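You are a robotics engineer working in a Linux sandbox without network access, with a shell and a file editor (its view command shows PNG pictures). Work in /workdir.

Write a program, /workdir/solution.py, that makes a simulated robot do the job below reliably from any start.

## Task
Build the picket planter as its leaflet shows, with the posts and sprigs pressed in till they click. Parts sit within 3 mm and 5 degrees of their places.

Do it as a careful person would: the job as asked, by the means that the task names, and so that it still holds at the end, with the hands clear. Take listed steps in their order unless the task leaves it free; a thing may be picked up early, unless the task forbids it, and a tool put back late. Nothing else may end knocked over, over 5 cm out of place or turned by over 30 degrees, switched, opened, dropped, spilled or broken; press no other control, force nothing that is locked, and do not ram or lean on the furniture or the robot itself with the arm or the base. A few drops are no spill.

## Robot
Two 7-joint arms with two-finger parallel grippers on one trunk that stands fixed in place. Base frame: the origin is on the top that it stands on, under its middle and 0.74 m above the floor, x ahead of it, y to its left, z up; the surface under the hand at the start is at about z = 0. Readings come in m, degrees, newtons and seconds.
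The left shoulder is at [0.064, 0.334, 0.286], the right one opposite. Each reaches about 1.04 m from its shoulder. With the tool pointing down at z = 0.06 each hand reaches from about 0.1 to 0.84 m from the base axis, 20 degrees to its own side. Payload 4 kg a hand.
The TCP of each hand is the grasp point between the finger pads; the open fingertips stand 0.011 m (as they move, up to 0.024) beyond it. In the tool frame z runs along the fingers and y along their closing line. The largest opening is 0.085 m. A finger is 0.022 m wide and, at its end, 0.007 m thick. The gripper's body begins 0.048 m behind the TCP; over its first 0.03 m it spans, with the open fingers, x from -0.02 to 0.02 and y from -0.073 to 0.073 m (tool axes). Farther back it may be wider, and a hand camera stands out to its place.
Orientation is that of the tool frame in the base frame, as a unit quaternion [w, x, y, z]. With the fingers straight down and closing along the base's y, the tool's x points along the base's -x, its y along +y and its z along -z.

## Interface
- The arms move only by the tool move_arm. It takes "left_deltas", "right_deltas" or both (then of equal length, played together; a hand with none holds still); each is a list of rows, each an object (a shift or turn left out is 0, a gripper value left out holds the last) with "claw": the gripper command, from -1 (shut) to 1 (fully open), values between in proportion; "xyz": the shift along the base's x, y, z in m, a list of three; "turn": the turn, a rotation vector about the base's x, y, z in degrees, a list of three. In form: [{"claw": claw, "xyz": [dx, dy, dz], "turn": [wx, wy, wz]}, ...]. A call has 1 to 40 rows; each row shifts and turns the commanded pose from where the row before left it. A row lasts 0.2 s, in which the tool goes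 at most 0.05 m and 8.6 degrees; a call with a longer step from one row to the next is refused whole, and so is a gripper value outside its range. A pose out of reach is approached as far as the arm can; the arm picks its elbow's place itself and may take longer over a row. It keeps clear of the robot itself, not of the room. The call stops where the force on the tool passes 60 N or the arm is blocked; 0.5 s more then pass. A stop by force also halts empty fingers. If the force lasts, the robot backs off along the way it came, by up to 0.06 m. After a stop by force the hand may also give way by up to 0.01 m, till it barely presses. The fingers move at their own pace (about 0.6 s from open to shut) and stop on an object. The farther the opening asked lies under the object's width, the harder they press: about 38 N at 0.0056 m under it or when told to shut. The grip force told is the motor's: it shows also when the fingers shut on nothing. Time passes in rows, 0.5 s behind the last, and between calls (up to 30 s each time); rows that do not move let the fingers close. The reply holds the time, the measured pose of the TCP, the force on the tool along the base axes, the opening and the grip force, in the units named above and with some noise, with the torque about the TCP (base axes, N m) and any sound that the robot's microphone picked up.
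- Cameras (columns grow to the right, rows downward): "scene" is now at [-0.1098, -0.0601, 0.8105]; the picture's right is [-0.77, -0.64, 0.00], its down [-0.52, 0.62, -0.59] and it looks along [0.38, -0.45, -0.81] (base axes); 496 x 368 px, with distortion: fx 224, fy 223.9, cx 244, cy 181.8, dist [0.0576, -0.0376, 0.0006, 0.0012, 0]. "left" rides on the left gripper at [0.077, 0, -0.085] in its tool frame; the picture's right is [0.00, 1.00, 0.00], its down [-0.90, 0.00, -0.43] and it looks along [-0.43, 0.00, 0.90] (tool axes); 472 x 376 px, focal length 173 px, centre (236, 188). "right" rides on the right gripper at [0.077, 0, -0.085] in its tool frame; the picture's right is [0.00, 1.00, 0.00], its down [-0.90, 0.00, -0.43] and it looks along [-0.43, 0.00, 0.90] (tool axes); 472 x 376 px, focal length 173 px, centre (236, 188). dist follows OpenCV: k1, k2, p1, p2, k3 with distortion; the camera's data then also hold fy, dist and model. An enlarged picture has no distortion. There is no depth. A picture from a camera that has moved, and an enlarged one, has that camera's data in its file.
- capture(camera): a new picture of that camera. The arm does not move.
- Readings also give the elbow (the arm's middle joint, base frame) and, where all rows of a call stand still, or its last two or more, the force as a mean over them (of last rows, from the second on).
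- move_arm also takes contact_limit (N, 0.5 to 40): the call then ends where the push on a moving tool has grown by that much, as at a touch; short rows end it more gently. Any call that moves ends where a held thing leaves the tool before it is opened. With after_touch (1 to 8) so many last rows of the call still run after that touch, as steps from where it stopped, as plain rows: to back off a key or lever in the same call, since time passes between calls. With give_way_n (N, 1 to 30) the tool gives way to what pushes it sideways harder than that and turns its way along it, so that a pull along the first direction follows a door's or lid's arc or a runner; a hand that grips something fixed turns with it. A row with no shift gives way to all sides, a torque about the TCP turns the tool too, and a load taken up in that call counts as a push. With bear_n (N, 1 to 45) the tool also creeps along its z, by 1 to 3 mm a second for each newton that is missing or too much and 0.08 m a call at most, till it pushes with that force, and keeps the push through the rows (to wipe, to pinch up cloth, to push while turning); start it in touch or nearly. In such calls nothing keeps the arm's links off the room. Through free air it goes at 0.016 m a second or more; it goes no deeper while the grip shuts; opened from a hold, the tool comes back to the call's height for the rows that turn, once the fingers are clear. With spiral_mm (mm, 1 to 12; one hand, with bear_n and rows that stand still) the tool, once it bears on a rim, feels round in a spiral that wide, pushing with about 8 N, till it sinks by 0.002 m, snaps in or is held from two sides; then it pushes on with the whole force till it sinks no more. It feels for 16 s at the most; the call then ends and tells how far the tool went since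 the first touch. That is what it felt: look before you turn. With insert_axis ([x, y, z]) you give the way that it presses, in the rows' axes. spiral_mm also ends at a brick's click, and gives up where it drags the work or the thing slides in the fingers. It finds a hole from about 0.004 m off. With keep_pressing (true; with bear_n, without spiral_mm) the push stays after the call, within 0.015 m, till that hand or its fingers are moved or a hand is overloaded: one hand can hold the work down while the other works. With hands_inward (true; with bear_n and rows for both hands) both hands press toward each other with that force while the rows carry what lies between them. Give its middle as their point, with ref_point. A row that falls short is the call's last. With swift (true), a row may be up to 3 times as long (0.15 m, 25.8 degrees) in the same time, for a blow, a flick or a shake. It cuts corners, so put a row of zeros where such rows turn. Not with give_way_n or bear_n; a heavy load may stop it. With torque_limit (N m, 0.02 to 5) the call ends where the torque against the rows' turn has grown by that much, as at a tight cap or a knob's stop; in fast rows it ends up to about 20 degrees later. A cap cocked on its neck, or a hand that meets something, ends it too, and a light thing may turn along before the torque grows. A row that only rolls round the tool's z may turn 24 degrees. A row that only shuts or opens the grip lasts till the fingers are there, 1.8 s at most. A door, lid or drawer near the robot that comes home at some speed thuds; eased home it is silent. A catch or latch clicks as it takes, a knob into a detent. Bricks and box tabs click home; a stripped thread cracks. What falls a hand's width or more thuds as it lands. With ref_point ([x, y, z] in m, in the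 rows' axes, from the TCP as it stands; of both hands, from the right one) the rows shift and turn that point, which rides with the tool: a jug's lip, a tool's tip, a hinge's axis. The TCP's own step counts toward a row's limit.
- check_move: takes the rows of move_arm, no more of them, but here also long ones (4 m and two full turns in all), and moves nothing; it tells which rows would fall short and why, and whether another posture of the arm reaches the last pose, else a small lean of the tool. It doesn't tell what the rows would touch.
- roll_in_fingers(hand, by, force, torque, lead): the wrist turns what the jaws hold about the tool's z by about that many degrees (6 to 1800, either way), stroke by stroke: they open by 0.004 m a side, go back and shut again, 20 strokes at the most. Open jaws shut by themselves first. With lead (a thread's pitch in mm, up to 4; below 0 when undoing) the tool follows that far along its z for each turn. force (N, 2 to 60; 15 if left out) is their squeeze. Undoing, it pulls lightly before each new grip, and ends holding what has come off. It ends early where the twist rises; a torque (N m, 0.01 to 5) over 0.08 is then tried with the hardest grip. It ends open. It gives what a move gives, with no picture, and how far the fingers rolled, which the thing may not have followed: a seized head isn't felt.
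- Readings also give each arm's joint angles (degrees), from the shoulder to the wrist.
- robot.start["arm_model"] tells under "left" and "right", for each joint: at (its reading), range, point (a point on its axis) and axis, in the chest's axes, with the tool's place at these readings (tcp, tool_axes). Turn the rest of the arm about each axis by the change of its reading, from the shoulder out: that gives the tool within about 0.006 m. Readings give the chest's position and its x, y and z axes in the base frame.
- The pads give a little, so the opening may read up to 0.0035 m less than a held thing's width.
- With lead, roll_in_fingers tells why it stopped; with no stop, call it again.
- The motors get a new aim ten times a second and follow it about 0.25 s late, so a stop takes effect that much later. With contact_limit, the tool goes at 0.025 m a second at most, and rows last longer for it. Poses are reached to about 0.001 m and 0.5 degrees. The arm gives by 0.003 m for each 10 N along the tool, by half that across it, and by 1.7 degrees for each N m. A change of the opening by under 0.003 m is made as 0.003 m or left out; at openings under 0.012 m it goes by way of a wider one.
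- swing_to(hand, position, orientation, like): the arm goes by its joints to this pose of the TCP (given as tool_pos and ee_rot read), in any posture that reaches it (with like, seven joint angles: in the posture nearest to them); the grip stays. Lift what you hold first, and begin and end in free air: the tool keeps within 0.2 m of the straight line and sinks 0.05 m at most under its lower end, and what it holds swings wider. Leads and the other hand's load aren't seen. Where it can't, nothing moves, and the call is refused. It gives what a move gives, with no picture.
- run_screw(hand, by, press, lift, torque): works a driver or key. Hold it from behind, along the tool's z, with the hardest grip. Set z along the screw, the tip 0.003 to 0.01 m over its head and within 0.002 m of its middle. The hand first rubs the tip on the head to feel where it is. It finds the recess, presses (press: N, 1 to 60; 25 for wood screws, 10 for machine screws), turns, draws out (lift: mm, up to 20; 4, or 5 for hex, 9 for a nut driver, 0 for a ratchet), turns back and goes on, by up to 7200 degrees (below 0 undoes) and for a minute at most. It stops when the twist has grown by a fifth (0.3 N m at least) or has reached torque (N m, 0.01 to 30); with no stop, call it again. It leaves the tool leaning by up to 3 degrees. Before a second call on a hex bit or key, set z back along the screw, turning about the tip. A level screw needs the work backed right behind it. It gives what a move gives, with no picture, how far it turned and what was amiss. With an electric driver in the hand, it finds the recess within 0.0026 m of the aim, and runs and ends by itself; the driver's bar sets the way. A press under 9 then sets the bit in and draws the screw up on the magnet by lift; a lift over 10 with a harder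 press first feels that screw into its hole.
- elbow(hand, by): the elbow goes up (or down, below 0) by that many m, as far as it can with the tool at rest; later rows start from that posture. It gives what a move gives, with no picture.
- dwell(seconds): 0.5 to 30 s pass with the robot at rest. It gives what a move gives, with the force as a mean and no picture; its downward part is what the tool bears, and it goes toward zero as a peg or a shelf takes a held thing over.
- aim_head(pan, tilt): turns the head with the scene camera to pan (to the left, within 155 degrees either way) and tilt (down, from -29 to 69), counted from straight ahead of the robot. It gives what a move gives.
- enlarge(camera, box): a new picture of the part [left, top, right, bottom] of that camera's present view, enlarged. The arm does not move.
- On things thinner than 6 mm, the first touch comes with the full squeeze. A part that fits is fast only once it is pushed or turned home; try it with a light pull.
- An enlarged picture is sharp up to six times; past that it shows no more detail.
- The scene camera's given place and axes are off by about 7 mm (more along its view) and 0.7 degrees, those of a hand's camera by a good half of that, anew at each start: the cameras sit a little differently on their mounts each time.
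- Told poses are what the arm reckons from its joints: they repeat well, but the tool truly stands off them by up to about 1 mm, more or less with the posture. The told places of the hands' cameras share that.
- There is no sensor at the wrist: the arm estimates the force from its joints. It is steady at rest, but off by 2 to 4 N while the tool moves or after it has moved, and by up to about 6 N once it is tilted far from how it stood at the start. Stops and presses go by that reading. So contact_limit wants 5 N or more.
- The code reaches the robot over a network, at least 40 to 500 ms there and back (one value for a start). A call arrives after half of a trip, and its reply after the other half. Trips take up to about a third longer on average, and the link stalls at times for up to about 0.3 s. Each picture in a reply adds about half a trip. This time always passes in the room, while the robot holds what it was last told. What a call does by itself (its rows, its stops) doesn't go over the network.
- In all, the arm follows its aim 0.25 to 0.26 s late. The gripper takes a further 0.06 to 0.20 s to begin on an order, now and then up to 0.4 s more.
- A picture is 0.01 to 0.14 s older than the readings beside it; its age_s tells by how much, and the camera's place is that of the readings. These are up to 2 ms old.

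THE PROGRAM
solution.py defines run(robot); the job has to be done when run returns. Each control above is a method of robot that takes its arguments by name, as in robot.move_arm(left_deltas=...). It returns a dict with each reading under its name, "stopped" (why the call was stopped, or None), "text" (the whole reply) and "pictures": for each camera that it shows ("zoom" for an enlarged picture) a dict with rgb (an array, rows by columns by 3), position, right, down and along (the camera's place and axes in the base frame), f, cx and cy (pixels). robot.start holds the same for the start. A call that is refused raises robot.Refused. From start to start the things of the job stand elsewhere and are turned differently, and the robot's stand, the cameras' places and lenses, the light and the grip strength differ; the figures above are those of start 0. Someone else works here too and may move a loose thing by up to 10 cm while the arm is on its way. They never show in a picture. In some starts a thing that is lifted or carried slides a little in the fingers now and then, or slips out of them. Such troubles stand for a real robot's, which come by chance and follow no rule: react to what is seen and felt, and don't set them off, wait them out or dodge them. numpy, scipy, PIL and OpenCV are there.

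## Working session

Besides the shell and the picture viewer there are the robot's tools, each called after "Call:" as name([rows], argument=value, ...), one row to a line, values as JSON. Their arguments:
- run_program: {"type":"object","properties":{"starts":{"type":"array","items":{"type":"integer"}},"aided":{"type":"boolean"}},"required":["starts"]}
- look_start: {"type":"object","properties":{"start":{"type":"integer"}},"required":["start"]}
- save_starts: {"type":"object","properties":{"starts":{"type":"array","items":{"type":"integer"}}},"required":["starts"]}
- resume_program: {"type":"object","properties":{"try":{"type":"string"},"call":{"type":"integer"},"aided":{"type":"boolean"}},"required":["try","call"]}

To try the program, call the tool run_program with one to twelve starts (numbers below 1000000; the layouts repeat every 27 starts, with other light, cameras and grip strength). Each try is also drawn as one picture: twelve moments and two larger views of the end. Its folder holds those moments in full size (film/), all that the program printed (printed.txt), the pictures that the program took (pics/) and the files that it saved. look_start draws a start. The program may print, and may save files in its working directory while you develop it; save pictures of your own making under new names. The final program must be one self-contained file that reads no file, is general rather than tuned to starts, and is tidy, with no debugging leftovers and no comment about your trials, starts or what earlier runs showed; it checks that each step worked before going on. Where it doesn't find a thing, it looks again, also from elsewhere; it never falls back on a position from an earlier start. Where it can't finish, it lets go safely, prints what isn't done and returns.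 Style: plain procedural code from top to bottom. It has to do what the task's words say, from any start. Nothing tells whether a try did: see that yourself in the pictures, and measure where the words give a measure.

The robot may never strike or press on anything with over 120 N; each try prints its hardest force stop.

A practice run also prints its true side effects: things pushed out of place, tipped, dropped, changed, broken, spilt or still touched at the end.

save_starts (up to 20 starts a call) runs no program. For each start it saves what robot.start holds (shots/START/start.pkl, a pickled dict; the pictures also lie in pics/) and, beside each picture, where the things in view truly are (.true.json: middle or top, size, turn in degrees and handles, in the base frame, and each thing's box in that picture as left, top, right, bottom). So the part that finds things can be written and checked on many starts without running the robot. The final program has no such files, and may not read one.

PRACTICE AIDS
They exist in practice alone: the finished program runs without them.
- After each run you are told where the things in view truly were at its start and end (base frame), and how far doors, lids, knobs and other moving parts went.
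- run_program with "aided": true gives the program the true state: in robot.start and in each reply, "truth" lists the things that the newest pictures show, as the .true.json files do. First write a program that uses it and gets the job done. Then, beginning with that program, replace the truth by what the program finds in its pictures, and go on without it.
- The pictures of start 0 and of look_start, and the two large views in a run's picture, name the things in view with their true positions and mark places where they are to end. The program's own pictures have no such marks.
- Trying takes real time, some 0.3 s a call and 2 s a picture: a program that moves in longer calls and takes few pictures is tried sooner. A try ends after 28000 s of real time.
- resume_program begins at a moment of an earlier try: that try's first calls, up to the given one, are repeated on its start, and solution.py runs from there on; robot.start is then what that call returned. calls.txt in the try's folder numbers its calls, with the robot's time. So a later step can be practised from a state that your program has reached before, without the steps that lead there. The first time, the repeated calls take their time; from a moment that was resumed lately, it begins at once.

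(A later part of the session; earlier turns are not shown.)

Call:
run_program(starts=[3,4,19,21,1,6,23,26], aided=true)

```text
start 3: the program ran to its end; ended at 1529 s after 627 calls; force stops 0; side effects: none; picture: runs/028_start3/film.png
truly, at the start (base frame, m): planter base middle [0.248, -0.341, 0.026], turned -90.0 degrees; fence panel middle [0.277, -0.132, 0.053], turned -85.0 degrees; fence panel middle [0.327, -0.127, 0.053], turned -85.0 degrees; fence panel middle [0.377, -0.123, 0.053], turned -85.0 degrees; fence panel middle [0.427, -0.119, 0.053], turned -85.0 degrees; corner post middle [0.217, -0.074, 0.058], turned -85.0 degrees; corner post middle [0.221, -0.115, 0.058], turned -85.0 degrees; corner post middle [0.224, -0.157, 0.058], turned -85.0 degrees; corner post middle [0.228, -0.199, 0.058], turned -85.0 degrees; tall mandarin sprig middle [0.452, -0.452, 0.017], turned -169.0 degrees; blossom sprig middle [0.136, -0.577, 0.018], turned 1.0 degrees; blossom sprig middle [0.463, -0.279, 0.018], turned 82.0 degrees; short mandarin sprig middle [0.5, -0.603, 0.023], turned -79.0 degrees; short mandarin sprig middle [0.127, -0.473, 0.025], turned -59.0 degrees; short mandarin sprig middle [0.232, -0.61, 0.019], turned 128.0 degrees; short mandarin sprig middle [0.379, -0.642, 0.019], turned -118.0 degrees
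truly, at the end (base frame, m): planter base middle [0.253, -0.339, 0.026], turned -92.0 degrees; fence panel middle [0.255, -0.267, 0.068], turned 178.0 degrees; fence panel middle [0.324, -0.342, 0.068], turned 89.0 degrees; fence panel middle [0.18, -0.338, 0.068], turned 88.0 degrees; fence panel middle [0.251, -0.412, 0.068], turned 178.0 degrees; corner post middle [0.323, -0.413, 0.057], turned 179.0 degrees; corner post middle [0.179, -0.409, 0.057], turned 178.0 degrees; corner post middle [0.326, -0.269, 0.057], turned -92.0 degrees; corner post middle [0.182, -0.265, 0.057], turned -92.0 degrees; tall mandarin sprig middle [0.253, -0.339, 0.129], turned 13.0 degrees; blossom sprig middle [0.254, -0.285, 0.113], turned 5.0 degrees; blossom sprig middle [0.251, -0.393, 0.113], turned -11.0 degrees; short mandarin sprig middle [0.205, -0.365, 0.11], turned 50.0 degrees; short mandarin sprig middle [0.206, -0.311, 0.11], turned 69.0 degrees; short mandarin sprig middle [0.299, -0.367, 0.11], turned -75.0 degrees; short mandarin sprig middle [0.3, -0.313, 0.11], turned 106.0 degrees
6   10.1 -101.1] [ 0.7  0.8 -0. ]
  grip #562 [ 0.5 -0.2  1.1] [ 0.  -0.3 -0.3] share 0.47 op 0.0224 err [-1.9  1.8  1.7] tilt 2/0
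  aim [ 251.5 -339.6    0. ] [88.3  0.   0. ] 0.40 to go [ -0.2  -0.4 -30.2] [ 0.2 -0.1  0. ]
   creep [0.1 0.3 0.4] [-0.23  0.09 -0.  ]
   creep [ 0.4  0.3 -0. ] [ 0.   -0.18  0.04]
   #566 move_arm t=1381 stopped=- snap
PICK #569 t=1385 real=2429 short Rl-105/26 cost 2.2 give 0.000 [ 303.5 -623.5   10.4] [-13.5  83.8   1.1]
  refit #574 short [ 304.6 -623.    11.9] [-12.7  85.4   2.8] 0.83 err [ 2.  -2.2 -0.8] tilt 82/85
  refit #577 short [ 303.9 -624.1    9.8] [-13.3  83.9   1.4] 0.76 err [ 1.4 -2.1 -0.7] tilt 82/84
  one view 0.72
PASS #582 t=1412 real=2466 Lt-24/45
  grip #592 [ 1.2  1.4 -2.2] [ 0.  -1.4 -0.4] share 0.49 op 0.0047 err [-1.8 -0.1 -0.2] tilt 75/75
SET #597 t=1439 real=2513 14 Lt-24/45
  grip #606 [ 1.9 -0.8  1.6] [ 0.  -0.6 -0.3] share 0.53 op 0.0224 err [-0.6  0.6  1.8] tilt 1/1
  aim [ 251.9 -339.1    0. ] [88.4  0.   0. ] 0.61 to go [ -16.8   -8.7 -101.2] [ 0.5 -0.5  0. ]
  grip #610 [ 1.6 -1.3  0. ] [ 0.  -0.8 -0.5] share 0.56 op 0.0304 err [-1.6 -0.8  1.3] tilt 0/1
  aim [ 251.5 -338.9    0. ] [88.4  0.   0. ] 0.59 to go [ -0.5  -0.1 -28.8] [ 0.5 -0.8  0. ]
   creep [ 0.3  0.1 -0. ] [0.09 0.13 0.08]
   creep [-0.3  0.5  1.1] [-0.4  -0.2   0.08]
   #613 move_arm t=1498 stopped=stopped in row 18 (left hand): touch snap
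The planter is built.
TIMES robot {'swing_to': 1088, 'enlarge': 65, 'move_arm': 840} own {'make_view': 3, 'find_way': 109, 'rate_postures': 64, 'outlooks': 10, 'close_up': 68, 'climb': 9, 'find_edges': 5, 'fit_shape': 400, 'fit_part': 87, 'first_survey': 172, 'place_options': 30, 'choose_pick': 62, 'refit': 23, 'fit_share': 2, 'pick_up': 495, 'next_step': 2106, 'aim_part': 273, 'creep': 125, 'feel_for_hole': 58, 'set_in': 1365, 'is_seated': 7, 'press_from_above': 18, 'plan_pass': 1, 'pass_over': 165, 'take_stock': 21, 'recover': 260}
TRUE base err [-1.5  0.1  0. ] tilt 0/0 ['err [-1.6  0.1 -0. ] tilt 0/0', 'err [-0.5  0.  -0. ] tilt 0/0', 'err [-0.4  0.1 -0. ] tilt 0/0', 'err [-1.5  0.2 -0. ] tilt 0/0', 'err [-0.5  1.2 -0.5] tilt 0/0', 'err [-1.6  1.1 -0.5] tilt 0/0', 'err [-0.5  1.1 -0.5] tilt 0/0', 'err [-1.5  0.1 -0.5] tilt 0/0', 'err [-1.5  0.1  0.5] tilt 0/0', 'err [-1.   0.1  0.5] tilt 0/0', 'err [-1.   0.1  0.5] tilt 0/0', 'err [-0.5  0.4  0.5] tilt 0/0', 'err [-1.5 -0.2  0.5] tilt 0/0', 'err [-1.   0.5  0.5] tilt 0/0', 'err [-1.  -0.2  0.5] tilt 0/0']
END built 15 calls 627 t 1529

start 4: the program ran to its end; ended at 1671 s after 707 calls; force stops 0; side effects: none; picture: runs/028_start4/film.png
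truly, at the start (base frame, m): planter base middle [0.218, -0.36, 0.026], turned -92.0 degrees; fence panel middle [0.273, -0.151, 0.053], turned -95.0 degrees; fence panel middle [0.323, -0.155, 0.053], turned -95.0 degrees; fence panel middle [0.373, -0.16, 0.053], turned -95.0 degrees; fence panel middle [0.422, -0.164, 0.053], turned -95.0 degrees; corner post middle [0.224, -0.083, 0.058], turned -95.0 degrees; corner post middle [0.22, -0.125, 0.058], turned -95.0 degrees; corner post middle [0.216, -0.166, 0.058], turned -95.0 degrees; corner post middle [0.212, -0.208, 0.058], turned -95.0 degrees; tall mandarin sprig middle [0.392, -0.284, 0.017], turned 98.0 degrees; blossom sprig middle [0.036, -0.499, 0.018], turned 179.0 degrees; blossom sprig middle [0.259, -0.692, 0.018], turned -67.0 degrees; short mandarin sprig middle [0.165, -0.671, 0.025], turned -74.0 degrees; short mandarin sprig middle [0.439, -0.433, 0.025], turned 11.0 degrees; short mandarin sprig middle [0.403, -0.583, 0.029], turned 101.0 degrees; short mandarin sprig middle [0.348, -0.68, 0.025], turned -61.0 degrees
truly, at the end (base frame, m): planter base middle [0.219, -0.358, 0.026], turned -91.0 degrees; fence panel middle [0.292, -0.361, 0.068], turned -91.0 degrees; fence panel middle [0.221, -0.287, 0.068], turned -1.0 degrees; fence panel middle [0.218, -0.431, 0.068], turned -1.0 degrees; fence panel middle [0.147, -0.357, 0.068], turned 88.0 degrees; corner post middle [0.289, -0.432, 0.057], turned 179.0 degrees; corner post middle [0.293, -0.288, 0.057], turned -91.0 degrees; corner post middle [0.145, -0.429, 0.057], turned 179.0 degrees; corner post middle [0.149, -0.285, 0.057], turned 177.0 degrees; tall mandarin sprig middle [0.219, -0.358, 0.129], turned 167.0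 degrees; blossom sprig middle [0.22, -0.305, 0.113], turned 77.0 degrees; blossom sprig middle [0.218, -0.412, 0.113], turned -65.0 degrees; short mandarin sprig middle [0.172, -0.384, 0.11], turned -117.0 degrees; short mandarin sprig middle [0.173, -0.33, 0.11], turned -129.0 degrees; short mandarin sprig middle [0.267, -0.333, 0.11], turned -36.0 degrees; short mandarin sprig middle [0.265, -0.387, 0.11], turned 96.0 degrees
 -0.04 -0.  ]
   creep [ 0.7 -0.1 -0. ] [ 0.15 -0.14 -0.12]
   #632 move_arm t=1496 stopped=stopped in row 18 (right hand): touch snap
PICK #635 t=1499 real=2601 short Rt-108/45 cost 2.5 give 0.000 [ 327.4 -592.1   42.6] [-179.9   78.2  173. ]
  refit #640 short [ 328.9 -594.7   44.3] [179.9  78.7 172.9] 0.66 err [ 4.3  0.9 -0.1] tilt 97/101
  refit #643 short [ 325.3 -598.    39.3] [174.9  82.9 165.9] 0.61 err [1.2 0.6 0.8] tilt 97/97
  one view 0.59
PASS #648 t=1535 real=2637 Ll-90/26
  grip #654 [-0.1 -0.6 -0. ] [-0.   0.6 -0.4] share 0.66 op 0.0224 err [ 1.4  1.5 -0.2] tilt 108/108
PASS #659 t=1554 real=2669 Rt-12/45
  grip #669 [ 1.1 -0.4 -1.9] [ 0.  -0.3 -0.2] share 0.65 op 0.0044 err [0.5 2.  0.7] tilt 60/60
SET #674 t=1587 real=2725 14 Rt-12/45
   #679 swing_to REFUSED it found no way there; nothing moved [ 16.  -6. -19. 119.  71. -46.  30.] [ 15. -13. -28. 119.  16.  24.  60.]
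  grip #687 [-2.7 -1.   2. ] [-0.   0.5 -0.9] share 0.59 op 0.0224 err [0.6 1.  1.5] tilt 1/1
  aim [ 220.4 -358.     0. ] [88.9  0.   0. ] 0.57 to go [ -18.8  -10.1 -102. ] [-0.6 -0.7 -0. ]
  grip #691 [0.4 1.  0.9] [-0.  -0.   0.3] share 0.54 op 0.0299 err [1.  0.8 1.2] tilt 1/0
  aim [ 220.5 -357.6    0. ] [88.8  0.   0. ] 0.53 to go [ -0.2   0.4 -30.7] [ 0.1 -0.  -0. ]
   creep [-0.8  0.2 -0.5] [ 0.2  -0.27 -0.01]
   creep [ 0.8 -0.2  0.9] [-0.11  0.01  0.  ]
   #694 move_arm t=1649 stopped=stopped in row 17 (right hand): touch 
   #697 move_arm t=1652 stopped=- snap
The planter is built.
TIMES robot {'swing_to': 1141, 'enlarge': 68, 'move_arm': 1098} own {'make_view': 4, 'find_way': 9, 'rate_postures': 77, 'outlooks': 8, 'close_up': 72, 'climb': 8, 'find_edges': 5, 'fit_shape': 356, 'fit_part': 90, 'first_survey': 161, 'place_options': 37, 'choose_pick': 98, 'refit': 22, 'fit_share': 2, 'pick_up': 551, 'next_step': 2702, 'aim_part': 280, 'creep': 189, 'feel_for_hole': 104, 'set_in': 1502, 'plan_pass': 4, 'pass_over': 521, 'is_seated': 6}
TRUE base err [1.5 0.4 0. ] tilt 0/0 ['err [ 1.9  0.9 -0. ] tilt 0/0', 'err [ 1.   0.8 -0. ] tilt 0/0', 'err [ 1.   0.9 -0. ] tilt 0/0', 'err [ 1.9  1.  -0. ] tilt 0/0', 'err [ 1.5  1.  -0.5] tilt 0/0', 'err [ 0.9  1.4 -0.5] tilt 0/0', 'err [ 0.5  1.8 -0.5] tilt 0/0', 'err [ 1.   1.4 -0.5] tilt 0/0', 'err [1.5 0.4 0.5] tilt 0/0', 'err [1.6 1.4 0.5] tilt 0/0', 'err [1.3 0.4 0.5] tilt 0/0', 'err [1.3 0.4 0.5] tilt 0/0', 'err [1.6 1.4 0.5] tilt 0/0', 'err [1.1 0.4 0.5] tilt 0/0', 'err [0.8 1.4 0.5] tilt 0/0']
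END built 15 calls 707 t 1671

start 19: the program ran to its end; ended at 1765 s after 740 calls; force stops 0; side effects: none; picture: runs/028_start19/film.png
truly, at the start (base frame, m): planter base middle [0.217, -0.367, 0.026], turned -90.0 degrees; fence panel middle [0.23, -0.175, 0.053], turned -88.0 degrees; fence panel middle [0.28, -0.173, 0.053], turned -88.0 degrees; fence panel middle [0.33, -0.171, 0.053], turned -88.0 degrees; fence panel middle [0.38, -0.169, 0.053], turned -88.0 degrees; corner post middle [0.172, -0.114, 0.058], turned -88.0 degrees; corner post middle [0.174, -0.156, 0.058], turned -88.0 degrees; corner post middle [0.176, -0.198, 0.058], turned -88.0 degrees; corner post middle [0.177, -0.24, 0.058], turned -88.0 degrees; tall mandarin sprig middle [0.335, -0.525, 0.105], turned 90.0 degrees; blossom sprig middle [0.031, -0.598, 0.018], turned -152.0 degrees; blossom sprig middle [0.168, -0.457, 0.033], turned 23.0 degrees; short mandarin sprig middle [0.216, -0.658, 0.025], turned 68.0 degrees; short mandarin sprig middle [0.4, -0.369, 0.025], turned 126.0 degrees; short mandarin sprig middle [0.064, -0.419, 0.019], turned 113.0 degrees; short mandarin sprig middle [0.461, -0.629, 0.025], turned -8.0 degrees
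truly, at the end (base frame, m): planter base middle [0.215, -0.37, 0.026], turned -90.0 degrees; fence panel middle [0.287, -0.37, 0.068], turned -90.0 degrees; fence panel middle [0.215, -0.298, 0.068], turned -180.0 degrees; fence panel middle [0.214, -0.442, 0.068], turned -180.0 degrees; fence panel middle [0.142, -0.37, 0.068], turned -90.0 degrees; corner post middle [0.287, -0.441, 0.057], turned -180.0 degrees; corner post middle [0.287, -0.297, 0.057], turned -90.0 degrees; corner post middle [0.143, -0.298, 0.057], turned -180.0 degrees; tall mandarin sprig middle [0.215, -0.37, 0.129], turned 106.0 degrees; blossom sprig middle [0.215, -0.316, 0.113], turned 30.0 degrees; blossom sprig middle [0.215, -0.424, 0.113], turned 177.0 degrees; short mandarin sprig middle [0.261, -0.343, 0.11], turned -5.0 degrees; short mandarin sprig middle [0.168, -0.397, 0.11], turned -156.0 degrees; short mandarin sprig middle [0.168, -0.343, 0.11], turned 176.0 degrees; short mandarin sprig middle [0.262, -0.397, 0.11], turned 76.0 degrees
90.6  0.   0. ] 0.49 to go [  0.4   1.  -29.8] [-0.2 -0.   0. ]
   creep [-0.   0.8 -0.7] [-0.26  0.17  0.05]
   creep [-0.5 -0.6  0.8] [ 0.17 -0.08 -0.11]
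   #668 move_arm t=1575 stopped=stopped in row 18 (right hand): touch snap
PICK #671 t=1579 real=2489 short Rl-90/26 cost 2.3 give 0.000 [ 142.8 -637.6   28. ] [ 174.    88.1 -168.2]
  refit #676 short [ 141.5 -633.9   29.9] [ 171.5   87.6 -170.4] 0.82 err [ 1.  -0.6  1.6] tilt 91/92
  refit #680 short [ 141.1 -634.6   28.1] [ 176.    88.5 -166.3] 0.77 err [ 0.8 -0.8  1.1] tilt 91/91
  one view 0.70
PASS #685 t=1618 real=2538 Ll-90/26
  grip #691 [0.2 2.2 1. ] [-0.  -0.1  0.6] share 0.61 op 0.0226 err [ 0.4 -0.6  0.3] tilt 96/95
PASS #696 t=1640 real=2567 Rt-12/45
  grip #704 [-0.3  1.5 -0.1] [-0.  -0.9  0.3] share 0.57 op 0.0043 err [ 0.1 -1.3  0.1] tilt 38/38
SET #709 t=1675 real=2621 14 Rt-12/45
  grip #718 [-1.2 -1.1  0.7] [-0.   0.3 -0.7] share 0.60 op 0.0218 err [ 0.7 -0.5  2.4] tilt 1/1
  aim [ 215.5 -372.1    0. ] [90.6  0.   0. ] 0.59 to go [ -16.3   -9.  -101. ] [-0.8  0.3 -0. ]
  grip #722 [0.1 1.3 0.3] [0.  0.2 0.7] share 0.46 op 0.0293 err [ 0.1 -0.7  1.9] tilt 1/1
  aim [ 215.5 -371.7    0. ] [90.7  0.   0. ] 0.43 to go [  1.5  -0.4 -29.4] [0.7 0.5 0. ]
   creep [0.4 0.1 0.5] [ 0.15 -0.24  0.15]
   creep [ 0.4 -1.   0. ] [0.08 0.45 0.12]
   #725 move_arm t=1737 stopped=stopped in row 17 (right hand): touch 
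   #728 move_arm t=1740 stopped=- snap
The planter is built.
TIMES robot {'swing_to': 1136, 'enlarge': 92, 'move_arm': 1016} own {'make_view': 4, 'find_way': 21, 'rate_postures': 82, 'outlooks': 10, 'close_up': 96, 'climb': 6, 'find_edges': 6, 'fit_shape': 354, 'fit_part': 67, 'first_survey': 163, 'place_options': 28, 'choose_pick': 80, 'refit': 24, 'fit_share': 2, 'pick_up': 673, 'next_step': 2610, 'lay_down': 102, 'aim_part': 299, 'creep': 154, 'set_in': 1408, 'feel_for_hole': 9, 'is_seated': 8, 'plan_pass': 2, 'pass_over': 329}
TRUE base err [ 0.5 -1.7  0. ] tilt 0/0 ['err [ 1.4 -1.8 -0. ] tilt 0/0', 'err [-0.5 -1.8 -0. ] tilt 0/0', 'err [-0.4 -2.6 -0. ] tilt 0/0', 'err [ 1.4 -2.6 -0. ] tilt 0/0', 'err [ 1.5 -2.6 -0.5] tilt 0/0', 'err [ 2.4 -1.7 -0.5] tilt 0/0', 'err [ 0.5 -0.8 -0.5] tilt 0/0', 'err [-0.5 -1.7 -0.5] tilt 0/0', 'err [ 0.5 -1.7  0.5] tilt 0/0', 'err [-0.2 -1.7  0.5] tilt 0/0', 'err [ 1.2 -1.7  0.5] tilt 0/0', 'err [ 0.4 -2.3  0.5] tilt 0/0', 'err [ 1.1 -2.3  0.5] tilt 0/0', 'err [ 0.6 -1.1  0.5] tilt 0/0', 'err [ 0.9 -1.1  0.5] tilt 0/0']
END built 15 calls 740 t 1764

start 21: the program ran to its end; ended at 2066 s after 749 calls; force stops 0; side effects: none; picture: runs/028_start21/film.png
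truly, at the start (base frame, m): planter base middle [0.238, -0.316, 0.026], turned -96.0 degrees; fence panel middle [0.3, -0.114, 0.053], turned -86.0 degrees; fence panel middle [0.35, -0.111, 0.053], turned -86.0 degrees; fence panel middle [0.4, -0.108, 0.053], turned -86.0 degrees; fence panel middle [0.449, -0.105, 0.053], turned -86.0 degrees; corner post middle [0.241, -0.055, 0.058], turned -86.0 degrees; corner post middle [0.243, -0.097, 0.058], turned -86.0 degrees; corner post middle [0.246, -0.139, 0.058], turned -86.0 degrees; corner post middle [0.249, -0.181, 0.058], turned -86.0 degrees; tall mandarin sprig middle [0.47, -0.364, 0.017], turned -43.0 degrees; blossom sprig middle [0.497, -0.45, 0.027], turned 129.0 degrees; blossom sprig middle [0.516, -0.381, 0.018], turned -73.0 degrees; short mandarin sprig middle [0.445, -0.606, 0.025], turned -63.0 degrees; short mandarin sprig middle [0.125, -0.582, 0.025], turned 59.0 degrees; short mandarin sprig middle [0.185, -0.47, 0.029], turned -74.0 degrees; short mandarin sprig middle [0.475, -0.227, 0.025], turned 21.0 degrees
truly, at the end (base frame, m): planter base middle [0.239, -0.315, 0.026], turned -96.0 degrees; fence panel middle [0.311, -0.323, 0.068], turned -95.0 degrees; fence panel middle [0.232, -0.387, 0.068], turned -6.0 degrees; fence panel middle [0.167, -0.309, 0.068], turned 84.0 degrees; fence panel middle [0.246, -0.244, 0.068], turned 174.0 degrees; corner post middle [0.303, -0.394, 0.057], turned 174.0 degrees; corner post middle [0.174, -0.236, 0.057], turned 174.0 degrees; corner post middle [0.318, -0.251, 0.057], turned -96.0 degrees; corner post middle [0.16, -0.38, 0.057], turned 174.0 degrees; tall mandarin sprig middle [0.239, -0.315, 0.129], turned 149.0 degrees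; blossom sprig middle [0.233, -0.369, 0.113], turned 163.0 degrees; blossom sprig middle [0.244, -0.261, 0.113], turned -52.0 degrees; short mandarin sprig middle [0.283, -0.347, 0.11], turned -37.0 degrees; short mandarin sprig middle [0.19, -0.337, 0.11], turned 43.0 degrees; short mandarin sprig middle [0.288, -0.293, 0.11], turned -31.0 degrees; short mandarin sprig middle [0.195, -0.284, 0.11], turned -25.0 degrees
.1] tilt 1/1
  aim [ 237.5 -315.     0. ] [84.1  0.   0. ] 0.64 to go [  16.8    7.7 -100.6] [-0.9 -0.6 -0. ]
  grip #701 [-0.   0.3  0.8] [-0.  -0.3  0.3] share 0.33 op 0.0224 err [-1.7  1.7  1.6] tilt 0/0
  aim [ 237.3 -314.3    0. ] [84.2  0.   0. ] 0.32 to go [ -0.2  -0.5 -30.1] [ 0.3  0.1 -0. ]
   creep [-0.8 -0.1  0.3] [-0.25 -0.1   0.  ]
   creep [ 0.7 -0.4  0.1] [ 0.12  0.19 -0.05]
   #704 move_arm t=1925 stopped=stopped in row 18 (right hand): touch snap
PICK #707 t=1930 real=3099 short Rt-36/45 cost 1.9 give 0.000 [ 252.6 -431.9   37.9] [  29.8   83.4 -180. ]
  refit #712 short [ 252.2 -431.5   38.5] [ 29.8  83.6 179.9] 0.83 err [-1.3 -0.9  0.6] tilt 96/96
  refit #718 short [ 252.  -431.5   39.2] [ 29.8  83.2 179.9] 0.82 err [-1.4 -0.8  0.8] tilt 96/97
  one view 0.81
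SET #723 t=1976 real=3144 14 Rt-36/45
  grip #730 [1.9 4.3 0.4] [-0.  -0.1  1.1] share 0.69 op 0.0224 err [-1.3 -2.9  2.7] tilt 0/1
  aim [ 238.1 -315.2    0. ] [84.2  0.   0. ] 0.69 to go [ -14.4   -7.8 -100.1] [ 1.2 -0.1  0. ]
  grip #734 [ 0.1 -2.8 -0.2] [-0.   0.1 -0.5] share 0.52 op 0.0304 err [-1.3 -0.8  1.6] tilt 1/0
  aim [ 237.9 -314.6    0. ] [84.  0.  0.] 0.49 to go [ -0.5  -1.2 -29.1] [-0.5  0.   0. ]
   creep [-1.2  0.1 -0.1] [ 0.05 -0.44  0.18]
   creep [ 0.5 -0.2  0.2] [-0.31  0.03  0.14]
   #737 move_arm t=2035 stopped=stopped in row 18 (right hand): touch snap
The planter is built.
TIMES robot {'swing_to': 1385, 'enlarge': 130, 'move_arm': 1102} own {'make_view': 4, 'find_way': 121, 'rate_postures': 76, 'outlooks': 10, 'close_up': 134, 'climb': 9, 'find_edges': 5, 'fit_shape': 361, 'fit_part': 78, 'first_survey': 170, 'place_options': 32, 'choose_pick': 66, 'refit': 19, 'fit_share': 2, 'pick_up': 620, 'next_step': 2662, 'aim_part': 273, 'creep': 148, 'set_in': 1486, 'feel_for_hole': 47, 'is_seated': 10, 'press_from_above': 33, 'lay_down': 29, 'plan_pass': 3, 'pass_over': 441, 'take_stock': 26, 'recover': 272}
TRUE base err [-1.1  0.4  0. ] tilt 0/0 ['err [-1.   0.3  0. ] tilt 0/0', 'err [-1.   0.5  0. ] tilt 0/0', 'err [-0.2  0.5  0. ] tilt 0/0', 'err [-1.2  1.3  0. ] tilt 0/0', 'err [-0.7  1.9 -0.5] tilt 0/0', 'err [-1.6  0.8 -0.5] tilt 0/0', 'err [-1.5  0.9 -0.5] tilt 0/0', 'err [-0.6  1.  -0.5] tilt 0/0', 'err [-1.1  0.4  0.5] tilt 0/0', 'err [-0.5  0.1  0.5] tilt 0/0', 'err [-0.7  0.7  0.5] tilt 0/0', 'err [-0.8  1.1  0.5] tilt 0/0', 'err [-1.4  0.7  0.5] tilt 0/0', 'err [-1.4  0.4  0.5] tilt 0/0', 'err [-0.8  0.4  0.5] tilt 0/0']
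END built 15 calls 749 t 2066

start 1: the program ran to its end; ended at 1823 s after 660 calls; force stops 0; side effects: none; picture: runs/028_start1/film.png
truly, at the start (base frame, m): planter base middle [0.23, -0.48, 0.026], turned -90.0 degrees; fence panel middle [0.205, -0.291, 0.053], turned -85.0 degrees; fence panel middle [0.255, -0.286, 0.053], turned -85.0 degrees; fence panel middle [0.305, -0.282, 0.053], turned -85.0 degrees; fence panel middle [0.354, -0.277, 0.053], turned -85.0 degrees; corner post middle [0.145, -0.233, 0.058], turned -85.0 degrees; corner post middle [0.148, -0.275, 0.058], turned -85.0 degrees; corner post middle [0.152, -0.316, 0.058], turned -85.0 degrees; corner post middle [0.156, -0.358, 0.058], turned -85.0 degrees; tall mandarin sprig middle [0.021, -0.715, 0.017], turned -143.0 degrees; blossom sprig middle [0.475, -0.63, 0.018], turned 35.0 degrees; blossom sprig middle [0.265, -0.625, 0.089], turned 90.0 degrees; short mandarin sprig middle [0.452, -0.438, 0.025], turned -9.0 degrees; short mandarin sprig middle [0.371, -0.521, 0.023], turned -4.0 degrees; short mandarin sprig middle [0.363, -0.79, 0.025], turned -95.0 degrees; short mandarin sprig middle [-0.018, -0.504, 0.025], turned 176.0 degrees
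truly, at the end (base frame, m): planter base middle [0.229, -0.48, 0.026], turned -90.0 degrees; fence panel middle [0.229, -0.408, 0.068], turned -180.0 degrees; fence panel middle [0.302, -0.48, 0.068], turned -90.0 degrees; fence panel middle [0.23, -0.552, 0.068], turned 0.0 degrees; fence panel middle [0.157, -0.48, 0.068], turned -90.0 degrees; corner post middle [0.301, -0.552, 0.057], turned -91.0 degrees; corner post middle [0.301, -0.408, 0.057], turned -90.0 degrees; corner post middle [0.157, -0.552, 0.057], turned -180.0 degrees; corner post middle [0.157, -0.408, 0.057], turned -180.0 degrees; tall mandarin sprig middle [0.229, -0.48, 0.129], turned -74.0 degrees; blossom sprig middle [0.229, -0.534, 0.113], turned 104.0 degrees; blossom sprig middle [0.229, -0.426, 0.113], turned -59.0 degrees; short mandarin sprig middle [0.276, -0.507, 0.11], turned -19.0 degrees; short mandarin sprig middle [0.182, -0.453, 0.11], turned -93.0 degrees; short mandarin sprig middle [0.276, -0.453, 0.11], turned -51.0 degrees; short mandarin sprig middle [0.182, -0.507, 0.11], turned -15.0 degrees
 err [0.9 1.6 1.7] tilt 1/0
  aim [ 231.1 -479.5    0. ] [90.1  0.   0. ] 0.60 to go [ 13.5   8.3 -99.2] [ 0.3  0.  -0. ]
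  grip #603 [-1.4  1.1  0.7] [0.  0.4 0.5] share 0.58 op 0.0295 err [1.9 1.5 1. ] tilt 1/1
  aim [ 231.1 -479.1    0. ] [90.1  0.   0. ] 0.54 to go [ -0.7  -0.3 -29.5] [0.5 0.5 0. ]
   creep [ 0.4 -0.4  0.5] [ 0.13 -0.07 -0.11]
   creep [-1.   0.6 -1. ] [ 0.26 -0.16 -0.11]
   #606 move_arm t=1658 stopped=stopped in row 18 (right hand): touch snap
PICK #609 t=1662 real=2543 short Rl-90/26 cost 2.6 give 0.000 [ 440.3 -786.1   40.7] [ -1.9  80.3 176.1]
  refit #614 short [ 440.  -783.1   44.5] [ -2.7  81.7 174.7] 0.79 err [-1.6  3.3  8.1] tilt 91/98
  refit #617 short [ 441.9 -789.9   31.1] [ -6.7  87.4 173.6] 0.71 err [-0.6  0.5  2.6] tilt 91/93
  one view 0.63
PASS #622 t=1709 real=2595 Lt-36/45
  grip #628 [ 4.  -0.1  0.3] [-0.  -1.3  0.2] share 0.73 op 0.0049 err [0.9 0.9 1.5] tilt 40/40
SET #633 t=1734 real=2635 14 Lt-36/45
  grip #640 [1.2 0.6 1.2] [-0.  -0.4  0.4] share 0.58 op 0.0229 err [1.9 0.5 1.9] tilt 0/1
  aim [ 231.3 -479.6    0. ] [90.3  0.   0. ] 0.58 to go [ -16.5  -10.4 -101.4] [ 0.4 -0.4 -0. ]
  grip #644 [-0.5  0.1  0.1] [-0.   0.1 -0.2] share 0.57 op 0.0308 err [1.4 0.4 2. ] tilt 0/0
  aim [ 231.4 -479.6    0. ] [90.2  0.   0. ] 0.57 to go [  0.7   0.3 -29.5] [-0.  0. -0.]
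   creep [ 0.3 -0.2 -0.6] [ 0.06 -0.06 -0.06]
   creep [ 0.2 -0.3  0.4] [ 0.04 -0.03  0.  ]
   #649 move_arm t=1797 stopped=- snap
The planter is built.
TIMES robot {'swing_to': 1120, 'enlarge': 122, 'move_arm': 986} own {'make_view': 3, 'find_way': 15, 'rate_postures': 70, 'outlooks': 9, 'close_up': 125, 'climb': 8, 'find_edges': 5, 'fit_shape': 375, 'fit_part': 70, 'first_survey': 172, 'place_options': 26, 'choose_pick': 85, 'refit': 20, 'fit_share': 2, 'pick_up': 631, 'next_step': 2461, 'aim_part': 304, 'creep': 150, 'set_in': 1436, 'is_seated': 9, 'plan_pass': 2, 'pass_over': 305, 'take_stock': 31, 'recover': 61}
TRUE base err [2.4 0.4 0. ] tilt 0/0 ['err [ 2.7  0.7 -0. ] tilt 0/0', 'err [ 2.2  0.7 -0. ] tilt 0/0', 'err [ 2.2  0.2 -0. ] tilt 0/0', 'err [ 2.7  0.2 -0. ] tilt 0/0', 'err [ 2.4  0.2 -0.5] tilt 0/0', 'err [ 1.7  0.4 -0.5] tilt 0/0', 'err [ 1.4  0.7 -0.5] tilt 0/0', 'err [ 2.2  0.4 -0.5] tilt 0/0', 'err [2.4 0.4 0.5] tilt 0/0', 'err [2.3 0.4 0.5] tilt 0/0', 'err [2.6 0.4 0.5] tilt 0/0', 'err [2.6 0.3 0.5] tilt 0/0', 'err [2.3 0.6 0.5] tilt 0/0', 'err [2.8 0.3 0.5] tilt 0/0', 'err [2.1 0.6 0.5] tilt 0/0']
END built 15 calls 660 t 1822

start 6: the program ran to its end; ended at 2249 s after 673 calls; force stops 0; side effects: none; picture: runs/028_start6/film.png
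truly, at the start (base frame, m): planter base middle [0.279, -0.121, 0.026], turned -175.0 degrees; fence panel middle [0.319, 0.083, 0.053], turned -92.0 degrees; fence panel middle [0.369, 0.081, 0.053], turned -92.0 degrees; fence panel middle [0.419, 0.079, 0.053], turned -92.0 degrees; fence panel middle [0.469, 0.077, 0.053], turned -92.0 degrees; corner post middle [0.266, 0.148, 0.058], turned -92.0 degrees; corner post middle [0.265, 0.106, 0.058], turned -92.0 degrees; corner post middle [0.263, 0.064, 0.058], turned -92.0 degrees; corner post middle [0.262, 0.022, 0.058], turned -92.0 degrees; tall mandarin sprig middle [0.499, -0.335, 0.017], turned -18.0 degrees; blossom sprig middle [0.144, -0.322, 0.017], turned 165.0 degrees; blossom sprig middle [0.021, -0.143, 0.018], turned 170.0 degrees; short mandarin sprig middle [0.488, -0.158, 0.025], turned 137.0 degrees; short mandarin sprig middle [0.465, -0.117, 0.025], turned -31.0 degrees; short mandarin sprig middle [0.186, -0.405, 0.025], turned -81.0 degrees; short mandarin sprig middle [0.227, -0.454, 0.025], turned -97.0 degrees
truly, at the end (base frame, m): planter base middle [0.279, -0.121, 0.026], turned -175.0 degrees; fence panel middle [0.352, -0.116, 0.068], turned 95.0 degrees; fence panel middle [0.285, -0.193, 0.068], turned -175.0 degrees; fence panel middle [0.273, -0.049, 0.068], turned -175.0 degrees; fence panel middle [0.207, -0.127, 0.068], turned 95.0 degrees; corner post middle [0.201, -0.056, 0.057], turned 95.0 degrees; corner post middle [0.345, -0.044, 0.057], turned 95.0 degrees; corner post middle [0.357, -0.187, 0.057], turned 94.0 degrees; corner post middle [0.213, -0.199, 0.057], turned 95.0 degrees; tall mandarin sprig middle [0.499, -0.335, 0.017], turned -18.0 degrees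; blossom sprig middle [0.144, -0.322, 0.017], turned 165.0 degrees; blossom sprig middle [0.021, -0.143, 0.018], turned 170.0 degrees; short mandarin sprig middle [0.488, -0.158, 0.025], turned 137.0 degrees; short mandarin sprig middle [0.465, -0.117, 0.025], turned -31.0 degrees; short mandarin sprig middle [0.186, -0.405, 0.025], turned -81.0 degrees; short mandarin sprig middle [0.227, -0.454, 0.025], turned -97.0 degrees
    0.4]
      short [ 109.3 -418.    27.9] [173.5  89.  164.2]
Trouble: no panel was found.
RECOVER #637 t=2074 real=3332 left [0.3227, 0.3285, 0.6651] op 0.0168 gf 0 F [2.4, -3.0, -1.8] M [0.2, 0.3, 0.31] right [0.2899, -0.0143, 0.3399] op 0.0168 gf 0 F [0.9, 0.2, -0.9] M [0.15, 0.08, -0.15]
STOCK #650 t=2138 real=3408 base [ 278.6 -121.     0. ] [4.9 0.  0. ] rack [368.1  82.1   0. ] [-1.7  0.   0. ] holder [ 315.1 -309.9    0. ] [0.2 0.  0. ] edge -0.484 missing ['panel', 'panel']
      short [500.8 -46.5  29. ] [  72.8   88.5 -169.8]
      short [ 437.2 -217.8   28.5] [-151.2   88.3  158.4]
      blossom [  -0.7 -219.9    2.7] [70.5 75.7 -2.5]
      short [ 109.4 -416.5   33.1] [-179.8   87.2  171.3]
      blossom [ 154.6 -243.6    0.9] [-19.   39.6  72.8]
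      short [ 305.5 -458.9   27.5] [176.1  87.9   1.4]
      tall [ 548.8 -251.4    6.6] [-121.9   81.9   -0.4]
   #659 OFF right [ -30.    5. -107.  126.   22.   77. -115.] [ -10.   -2. -155.  136.   29.   60. -121.] [   6.   -2. -139.  136.   28.   60. -121.]
STOCK #669 t=2209 real=3498 base [ 278.6 -120.9    0. ] [4.8 0.  0. ] rack [368.2  81.9   0. ] [-1.8  0.   0. ] holder [ 315.2 -310.1    0. ] [0.1 0.  0. ] edge -0.484 missing ['panel', 'panel']
      short [ 437.4 -218.2   27.8] [-140.3   89.   169. ]
      short [500.9 -46.7  27.9] [ 62.7  88.5 180. ]
      blossom [   0.7 -221.     6.9] [  3.8  62.4 -68.3]
      short [ 305.4 -459.    27.6] [175.8  87.5   1.4]
      tall [ 549.4 -251.7    6.2] [-118.2   81.7    3.5]
      blossom [ 155.4 -242.9    2. ] [-99.4  78.4  -1.1]
      short [ 109.2 -417.2   30.3] [-179.4   88.   171.6]
Trouble: no panel was found.
Not done, still to be set in: panel, panel, tall, blossom, blossom, short, short, short, short
TIMES robot {'swing_to': 1737, 'enlarge': 154, 'move_arm': 503} own {'make_view': 8, 'find_way': 10, 'rate_postures': 36, 'outlooks': 32, 'close_up': 162, 'climb': 98, 'find_edges': 8, 'fit_shape': 836, 'fit_part': 487, 'first_survey': 186, 'place_options': 23, 'choose_pick': 19, 'refit': 2, 'fit_share': 1, 'pick_up': 333, 'next_step': 933, 'aim_part': 68, 'creep': 43, 'feel_for_hole': 51, 'set_in': 577, 'is_seated': 17, 'press_from_above': 60, 'take_stock': 892, 'recover': 2101}
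TRUE base err [-0.4  0.1 -0. ] tilt 0/0 ['err [-0.1  0.3 -0. ] tilt 0/0', 'err [-0.6  0.4 -0. ] tilt 0/0', 'err [-0.7  0.9 -0. ] tilt 0/0', 'err [-0.2  0.8 -0. ] tilt 0/0', 'err [-0.2  0.  -0.5] tilt 0/0', 'err [-1.7  1.1 -0.5] tilt 0/0']
END built 6 calls 673 t 2249

start 23: the program ran to its end; ended at 1679 s after 673 calls; force stops 0; side effects: none; picture: runs/028_start23/film.png
truly, at the start (base frame, m): planter base middle [0.249, -0.323, 0.026], turned -168.0 degrees; fence panel middle [0.203, -0.118, 0.053], turned -92.0 degrees; fence panel middle [0.253, -0.12, 0.053], turned -92.0 degrees; fence panel middle [0.303, -0.122, 0.053], turned -92.0 degrees; fence panel middle [0.353, -0.123, 0.053], turned -92.0 degrees; corner post middle [0.15, -0.054, 0.058], turned -92.0 degrees; corner post middle [0.149, -0.096, 0.058], turned -92.0 degrees; corner post middle [0.147, -0.138, 0.058], turned -92.0 degrees; corner post middle [0.146, -0.18, 0.058], turned -92.0 degrees; tall mandarin sprig middle [0.508, -0.444, 0.017], turned -17.0 degrees; blossom sprig middle [0.078, -0.563, 0.018], turned -124.0 degrees; blossom sprig middle [0.315, -0.475, 0.089], turned 90.0 degrees; short mandarin sprig middle [0.51, -0.552, 0.025], turned -36.0 degrees; short mandarin sprig middle [0.28, -0.545, 0.086], turned 90.0 degrees; short mandarin sprig middle [0.484, -0.314, 0.025], turned -45.0 degrees; short mandarin sprig middle [0.335, -0.637, 0.025], turned -114.0 degrees
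truly, at the end (base frame, m): planter base middle [0.25, -0.324, 0.026], turned -168.0 degrees; fence panel middle [0.235, -0.254, 0.068], turned 12.0 degrees; fence panel middle [0.321, -0.31, 0.068], turned 102.0 degrees; fence panel middle [0.265, -0.395, 0.068], turned -168.0 degrees; fence panel middle [0.179, -0.339, 0.068], turned -78.0 degrees; corner post middle [0.335, -0.38, 0.057], turned -167.0 degrees; corner post middle [0.194, -0.41, 0.057], turned -169.0 degrees; corner post middle [0.164, -0.269, 0.057], turned 102.0 degrees; corner post middle [0.305, -0.239, 0.057], turned -78.0 degrees; tall mandarin sprig middle [0.25, -0.324, 0.129], turned 2.0 degrees; blossom sprig middle [0.303, -0.313, 0.113], turned -53.0 degrees; blossom sprig middle [0.197, -0.335, 0.113], turned 146.0 degrees; short mandarin sprig middle [0.214, -0.284, 0.11], turned -45.0 degrees; short mandarin sprig middle [0.267, -0.273, 0.11], turned -137.0 degrees; short mandarin sprig middle [0.233, -0.376, 0.11], turned 101.0 degrees; short mandarin sprig middle [0.286, -0.364, 0.11], turned -52.0 degrees
624 [-0.6 -0.8 -1. ] [0.  0.3 0. ] share 0.58 op 0.0224 err [0.7 1.7 1.4] tilt 0/0
  aim [ 250.3 -322.6    0. ] [11.9  0.   0. ] 0.56 to go [ 12.2 -14.1 -98.9] [ 0.   0.5 -0. ]
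  grip #628 [ 0.1 -0.3  0.4] [-0.   0.1 -0.2] share 0.48 op 0.0229 err [1.3 1.4 1.5] tilt 1/0
  aim [ 251.1 -322.5    0. ] [12.1  0.   0. ] 0.49 to go [  1.   -0.5 -30. ] [-0.2  0.3 -0. ]
   creep [ 0.5 -0.5  1.2] [-0.23  0.1  -0.03]
   creep [-0.6  0.3 -1.1] [-0.13  0.03  0.05]
   #631 move_arm t=1564 stopped=stopped in row 18 (left hand): touch snap
PICK #634 t=1568 real=2602 short Rt-36/45 cost 1.9 give 0.000 [ 410.2 -663.    29.6] [-25.3  87.5 174.7]
  refit #639 short [ 409.6 -661.8   30.2] [-26.1  87.8 173.1] 0.77 err [-0.4  1.3  2.1] tilt 91/92
  refit #646 short [ 409.  -663.4   28.1] [-30.1  88.6 169.7] 0.77 err [-0.7  0.6  1.2] tilt 91/91
  one view 0.81
SET #651 t=1608 real=2644 14 Rt-36/45
  grip #658 [ 0.2 -3.9  0.3] [-0.   0.4 -1.2] share 0.59 op 0.0237 err [2.4 3.5 2.4] tilt 2/1
  aim [ 250.6 -323.     0. ] [12.  0.  0.] 0.60 to go [-12.6  12.5 -99.8] [-0.8  0.7 -0. ]
  grip #662 [0.4 5.  0.2] [-0.  -0.2  2. ] share 0.46 op 0.0312 err [0.6 2.  2.2] tilt 3/2
  aim [ 250.4 -323.2    0. ] [12.  0.  0.] 0.49 to go [ -0.7  -0.5 -29.8] [ 1.5 -1.1 -0. ]
   creep [ 0.1 -0.   0.3] [-0.18  0.3  -0.04]
   creep [-0.1 -0.1 -0.3] [0.16 0.06 0.05]
   #665 move_arm t=1662 stopped=stopped in row 17 (right hand): touch snap
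The planter is built.
TIMES robot {'swing_to': 1147, 'enlarge': 73, 'move_arm': 914} own {'make_view': 5, 'find_way': 17, 'rate_postures': 91, 'outlooks': 12, 'close_up': 78, 'climb': 6, 'find_edges': 5, 'fit_shape': 469, 'fit_part': 90, 'first_survey': 117, 'place_options': 34, 'choose_pick': 82, 'refit': 19, 'fit_share': 2, 'pick_up': 525, 'next_step': 2240, 'aim_part': 318, 'creep': 144, 'set_in': 1374, 'feel_for_hole': 44, 'is_seated': 8, 'press_from_above': 26, 'plan_pass': 2, 'pass_over': 240, 'take_stock': 99, 'recover': 284}
TRUE base err [0.4 0.8 0. ] tilt 0/0 ['err [ 0.9  1.4 -0. ] tilt 0/0', 'err [ 0.7  1.3 -0. ] tilt 0/0', 'err [ 0.8  1.1 -0. ] tilt 0/0', 'err [ 1.   1.3 -0. ] tilt 0/0', 'err [ 0.4  1.2 -0.5] tilt 0/0', 'err [ 0.9  0.8 -0.5] tilt 0/0', 'err [ 0.3  1.3 -0.5] tilt 0/0', 'err [-0.2  1.7 -0.5] tilt 0/0', 'err [0.4 0.8 0.5] tilt 0/0', 'err [0.2 1.  0.5] tilt 0/0', 'err [0.5 0.6 0.5] tilt 0/0', 'err [0.1 1.1 0.5] tilt 0/0', 'err [0.6 1.4 0.5] tilt 0/0', 'err [0.2 0.9 0.5] tilt 0/0', 'err [0.5 0.6 0.5] tilt 0/0']
END built 15 calls 673 t 1679

start 26: the program ran to its end; ended at 1608 s after 645 calls; force stops 0; side effects: none; picture: runs/028_start26/film.png
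truly, at the start (base frame, m): planter base middle [0.275, -0.319, 0.026], turned -84.0 degrees; fence panel middle [0.247, -0.102, 0.053], turned -98.0 degrees; fence panel middle [0.296, -0.109, 0.053], turned -98.0 degrees; fence panel middle [0.346, -0.115, 0.053], turned -98.0 degrees; fence panel middle [0.395, -0.122, 0.053], turned -98.0 degrees; corner post middle [0.2, -0.033, 0.058], turned -98.0 degrees; corner post middle [0.195, -0.074, 0.058], turned -98.0 degrees; corner post middle [0.189, -0.116, 0.058], turned -98.0 degrees; corner post middle [0.184, -0.157, 0.058], turned -98.0 degrees; tall mandarin sprig middle [0.39, -0.643, 0.017], turned -55.0 degrees; blossom sprig middle [0.179, -0.466, 0.029], turned -60.0 degrees; blossom sprig middle [0.134, -0.642, 0.018], turned -75.0 degrees; short mandarin sprig middle [0.468, -0.635, 0.025], turned -59.0 degrees; short mandarin sprig middle [0.284, -0.623, 0.023], turned -96.0 degrees; short mandarin sprig middle [0.448, -0.326, 0.025], turned -171.0 degrees; short mandarin sprig middle [0.561, -0.529, 0.025], turned 111.0 degrees
truly, at the end (base frame, m): planter base middle [0.276, -0.317, 0.026], turned -84.0 degrees; fence panel middle [0.283, -0.389, 0.068], turned -174.0 degrees; fence panel middle [0.203, -0.325, 0.068], turned 96.0 degrees; fence panel middle [0.269, -0.245, 0.068], turned -174.0 degrees; fence panel middle [0.347, -0.31, 0.068], turned -84.0 degrees; corner post middle [0.354, -0.381, 0.057], turned -174.0 degrees; corner post middle [0.34, -0.238, 0.057], turned -174.0 degrees; corner post middle [0.211, -0.396, 0.057], turned -174.0 degrees; corner post middle [0.197, -0.252, 0.057], turned -85.0 degrees; tall mandarin sprig middle [0.276, -0.317, 0.129], turned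 -84.0 degrees; blossom sprig middle [0.281, -0.371, 0.113], turned -94.0 degrees; blossom sprig middle [0.27, -0.263, 0.113], turned -18.0 degrees; short mandarin sprig middle [0.319, -0.285, 0.11], turned 62.0 degrees; short mandarin sprig middle [0.226, -0.295, 0.11], turned 47.0 degrees; short mandarin sprig middle [0.232, -0.348, 0.11], turned -136.0 degrees; short mandarin sprig middle [0.325, -0.339, 0.11], turned 6.0 degrees
5   0.  -29.5] [ 0.3  0.1 -0. ]
   creep [-0.5  0.2  0.4] [ 0.07  0.15 -0.03]
   creep [ 0.1 -0.  -0.1] [ 0.06  0.04 -0.03]
   #586 move_arm t=1464 stopped=stopped in row 18 (right hand): touch snap
PICK #589 t=1468 real=2373 short Rl-105/26 cost 1.7 give 0.000 [ 532.3 -590.5   30.4] [  37.2   87.  -178.2]
  refit #593 short [ 531.7 -588.4   32. ] [  36.9   86.3 -179.1] 0.84 err [-0.5  0.   1.9] tilt 91/94
  refit #597 short [ 532.9 -590.6   27.4] [  43.1   88.5 -171.4] 0.66 err [-0.6 -0.6  0.3] tilt 91/91
  one view 0.78
PASS #602 t=1499 real=2411 Lt-12/45
  grip #609 [0.3 0.3 0.8] [-0.   0.  -0.2] share 0.62 op 0.0043 err [-1.2  1.4  0.4] tilt 68/68
SET #614 t=1523 real=2453 14 Lt-12/45
   #616 swing_to REFUSED it found no way there; nothing moved [ 23.  28. -54. 120. -44. -23.  70.] [  43.   43.  -55.   63. -100.  -56.   44.]
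  grip #623 [1.4 2.5 0.6] [-0.  -0.7  1.1] share 0.56 op 0.0223 err [-1.  -0.3  2.1] tilt 0/1
  aim [ 274.3 -317.2    0. ] [95.7  0.   0. ] 0.56 to go [ -15.6  -11.5 -100.6] [ 0.7  0.9 -0. ]
  grip #627 [-0.6 -1.5  0.6] [-0.   0.3 -0.9] share 0.46 op 0.0300 err [-1.3 -0.8  1.8] tilt 1/1
  aim [ 274.5 -317.5    0. ] [95.7  0.   0. ] 0.45 to go [ -0.2   0.5 -29.3] [-0.4 -0.6 -0. ]
   creep [0.7 0.7 1.5] [-0.01  0.22 -0.04]
   creep [-0.2 -0.6 -1.6] [ 0.09  0.28 -0.05]
   #630 move_arm t=1579 stopped=stopped in row 18 (left hand): touch 
   #634 move_arm t=1583 stopped=- snap
The planter is built.
TIMES robot {'swing_to': 938, 'enlarge': 76, 'move_arm': 986} own {'make_view': 4, 'find_way': 13, 'rate_postures': 76, 'outlooks': 9, 'close_up': 80, 'climb': 10, 'find_edges': 5, 'fit_shape': 432, 'fit_part': 90, 'first_survey': 169, 'place_options': 37, 'choose_pick': 85, 'refit': 23, 'fit_share': 2, 'pick_up': 520, 'next_step': 2287, 'aim_part': 324, 'creep': 167, 'feel_for_hole': 78, 'set_in': 1384, 'is_seated': 7, 'plan_pass': 2, 'pass_over': 280, 'take_stock': 29, 'recover': 86}
TRUE base err [-1.5 -0.5  0. ] tilt 0/0 ['err [-0.7 -0.9 -0. ] tilt 0/0', 'err [-1.  -0.7 -0. ] tilt 0/0', 'err [-1.3 -1.  -0. ] tilt 0/0', 'err [-0.9 -0.3 -0. ] tilt 0/0', 'err [-0.1  0.4 -0.5] tilt 0/0', 'err [-1.3 -0.1 -0.5] tilt 0/0', 'err [-0.8 -0.3 -0.5] tilt 0/0', 'err [-1.6 -0.8 -0.5] tilt 0/0', 'err [-1.5 -0.5  0.5] tilt 0/0', 'err [-1.1 -0.2  0.5] tilt 0/0', 'err [-0.8 -0.7  0.5] tilt 0/0', 'err [-0.7 -0.2  0.5] tilt 0/0', 'err [-1.3 -1.   0.5] tilt 0/0', 'err [-1.2 -0.7  0.5] tilt 0/0', 'err [-0.6 -0.9  0.5] tilt 0/0']
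END built 15 calls 645 t 1608
```

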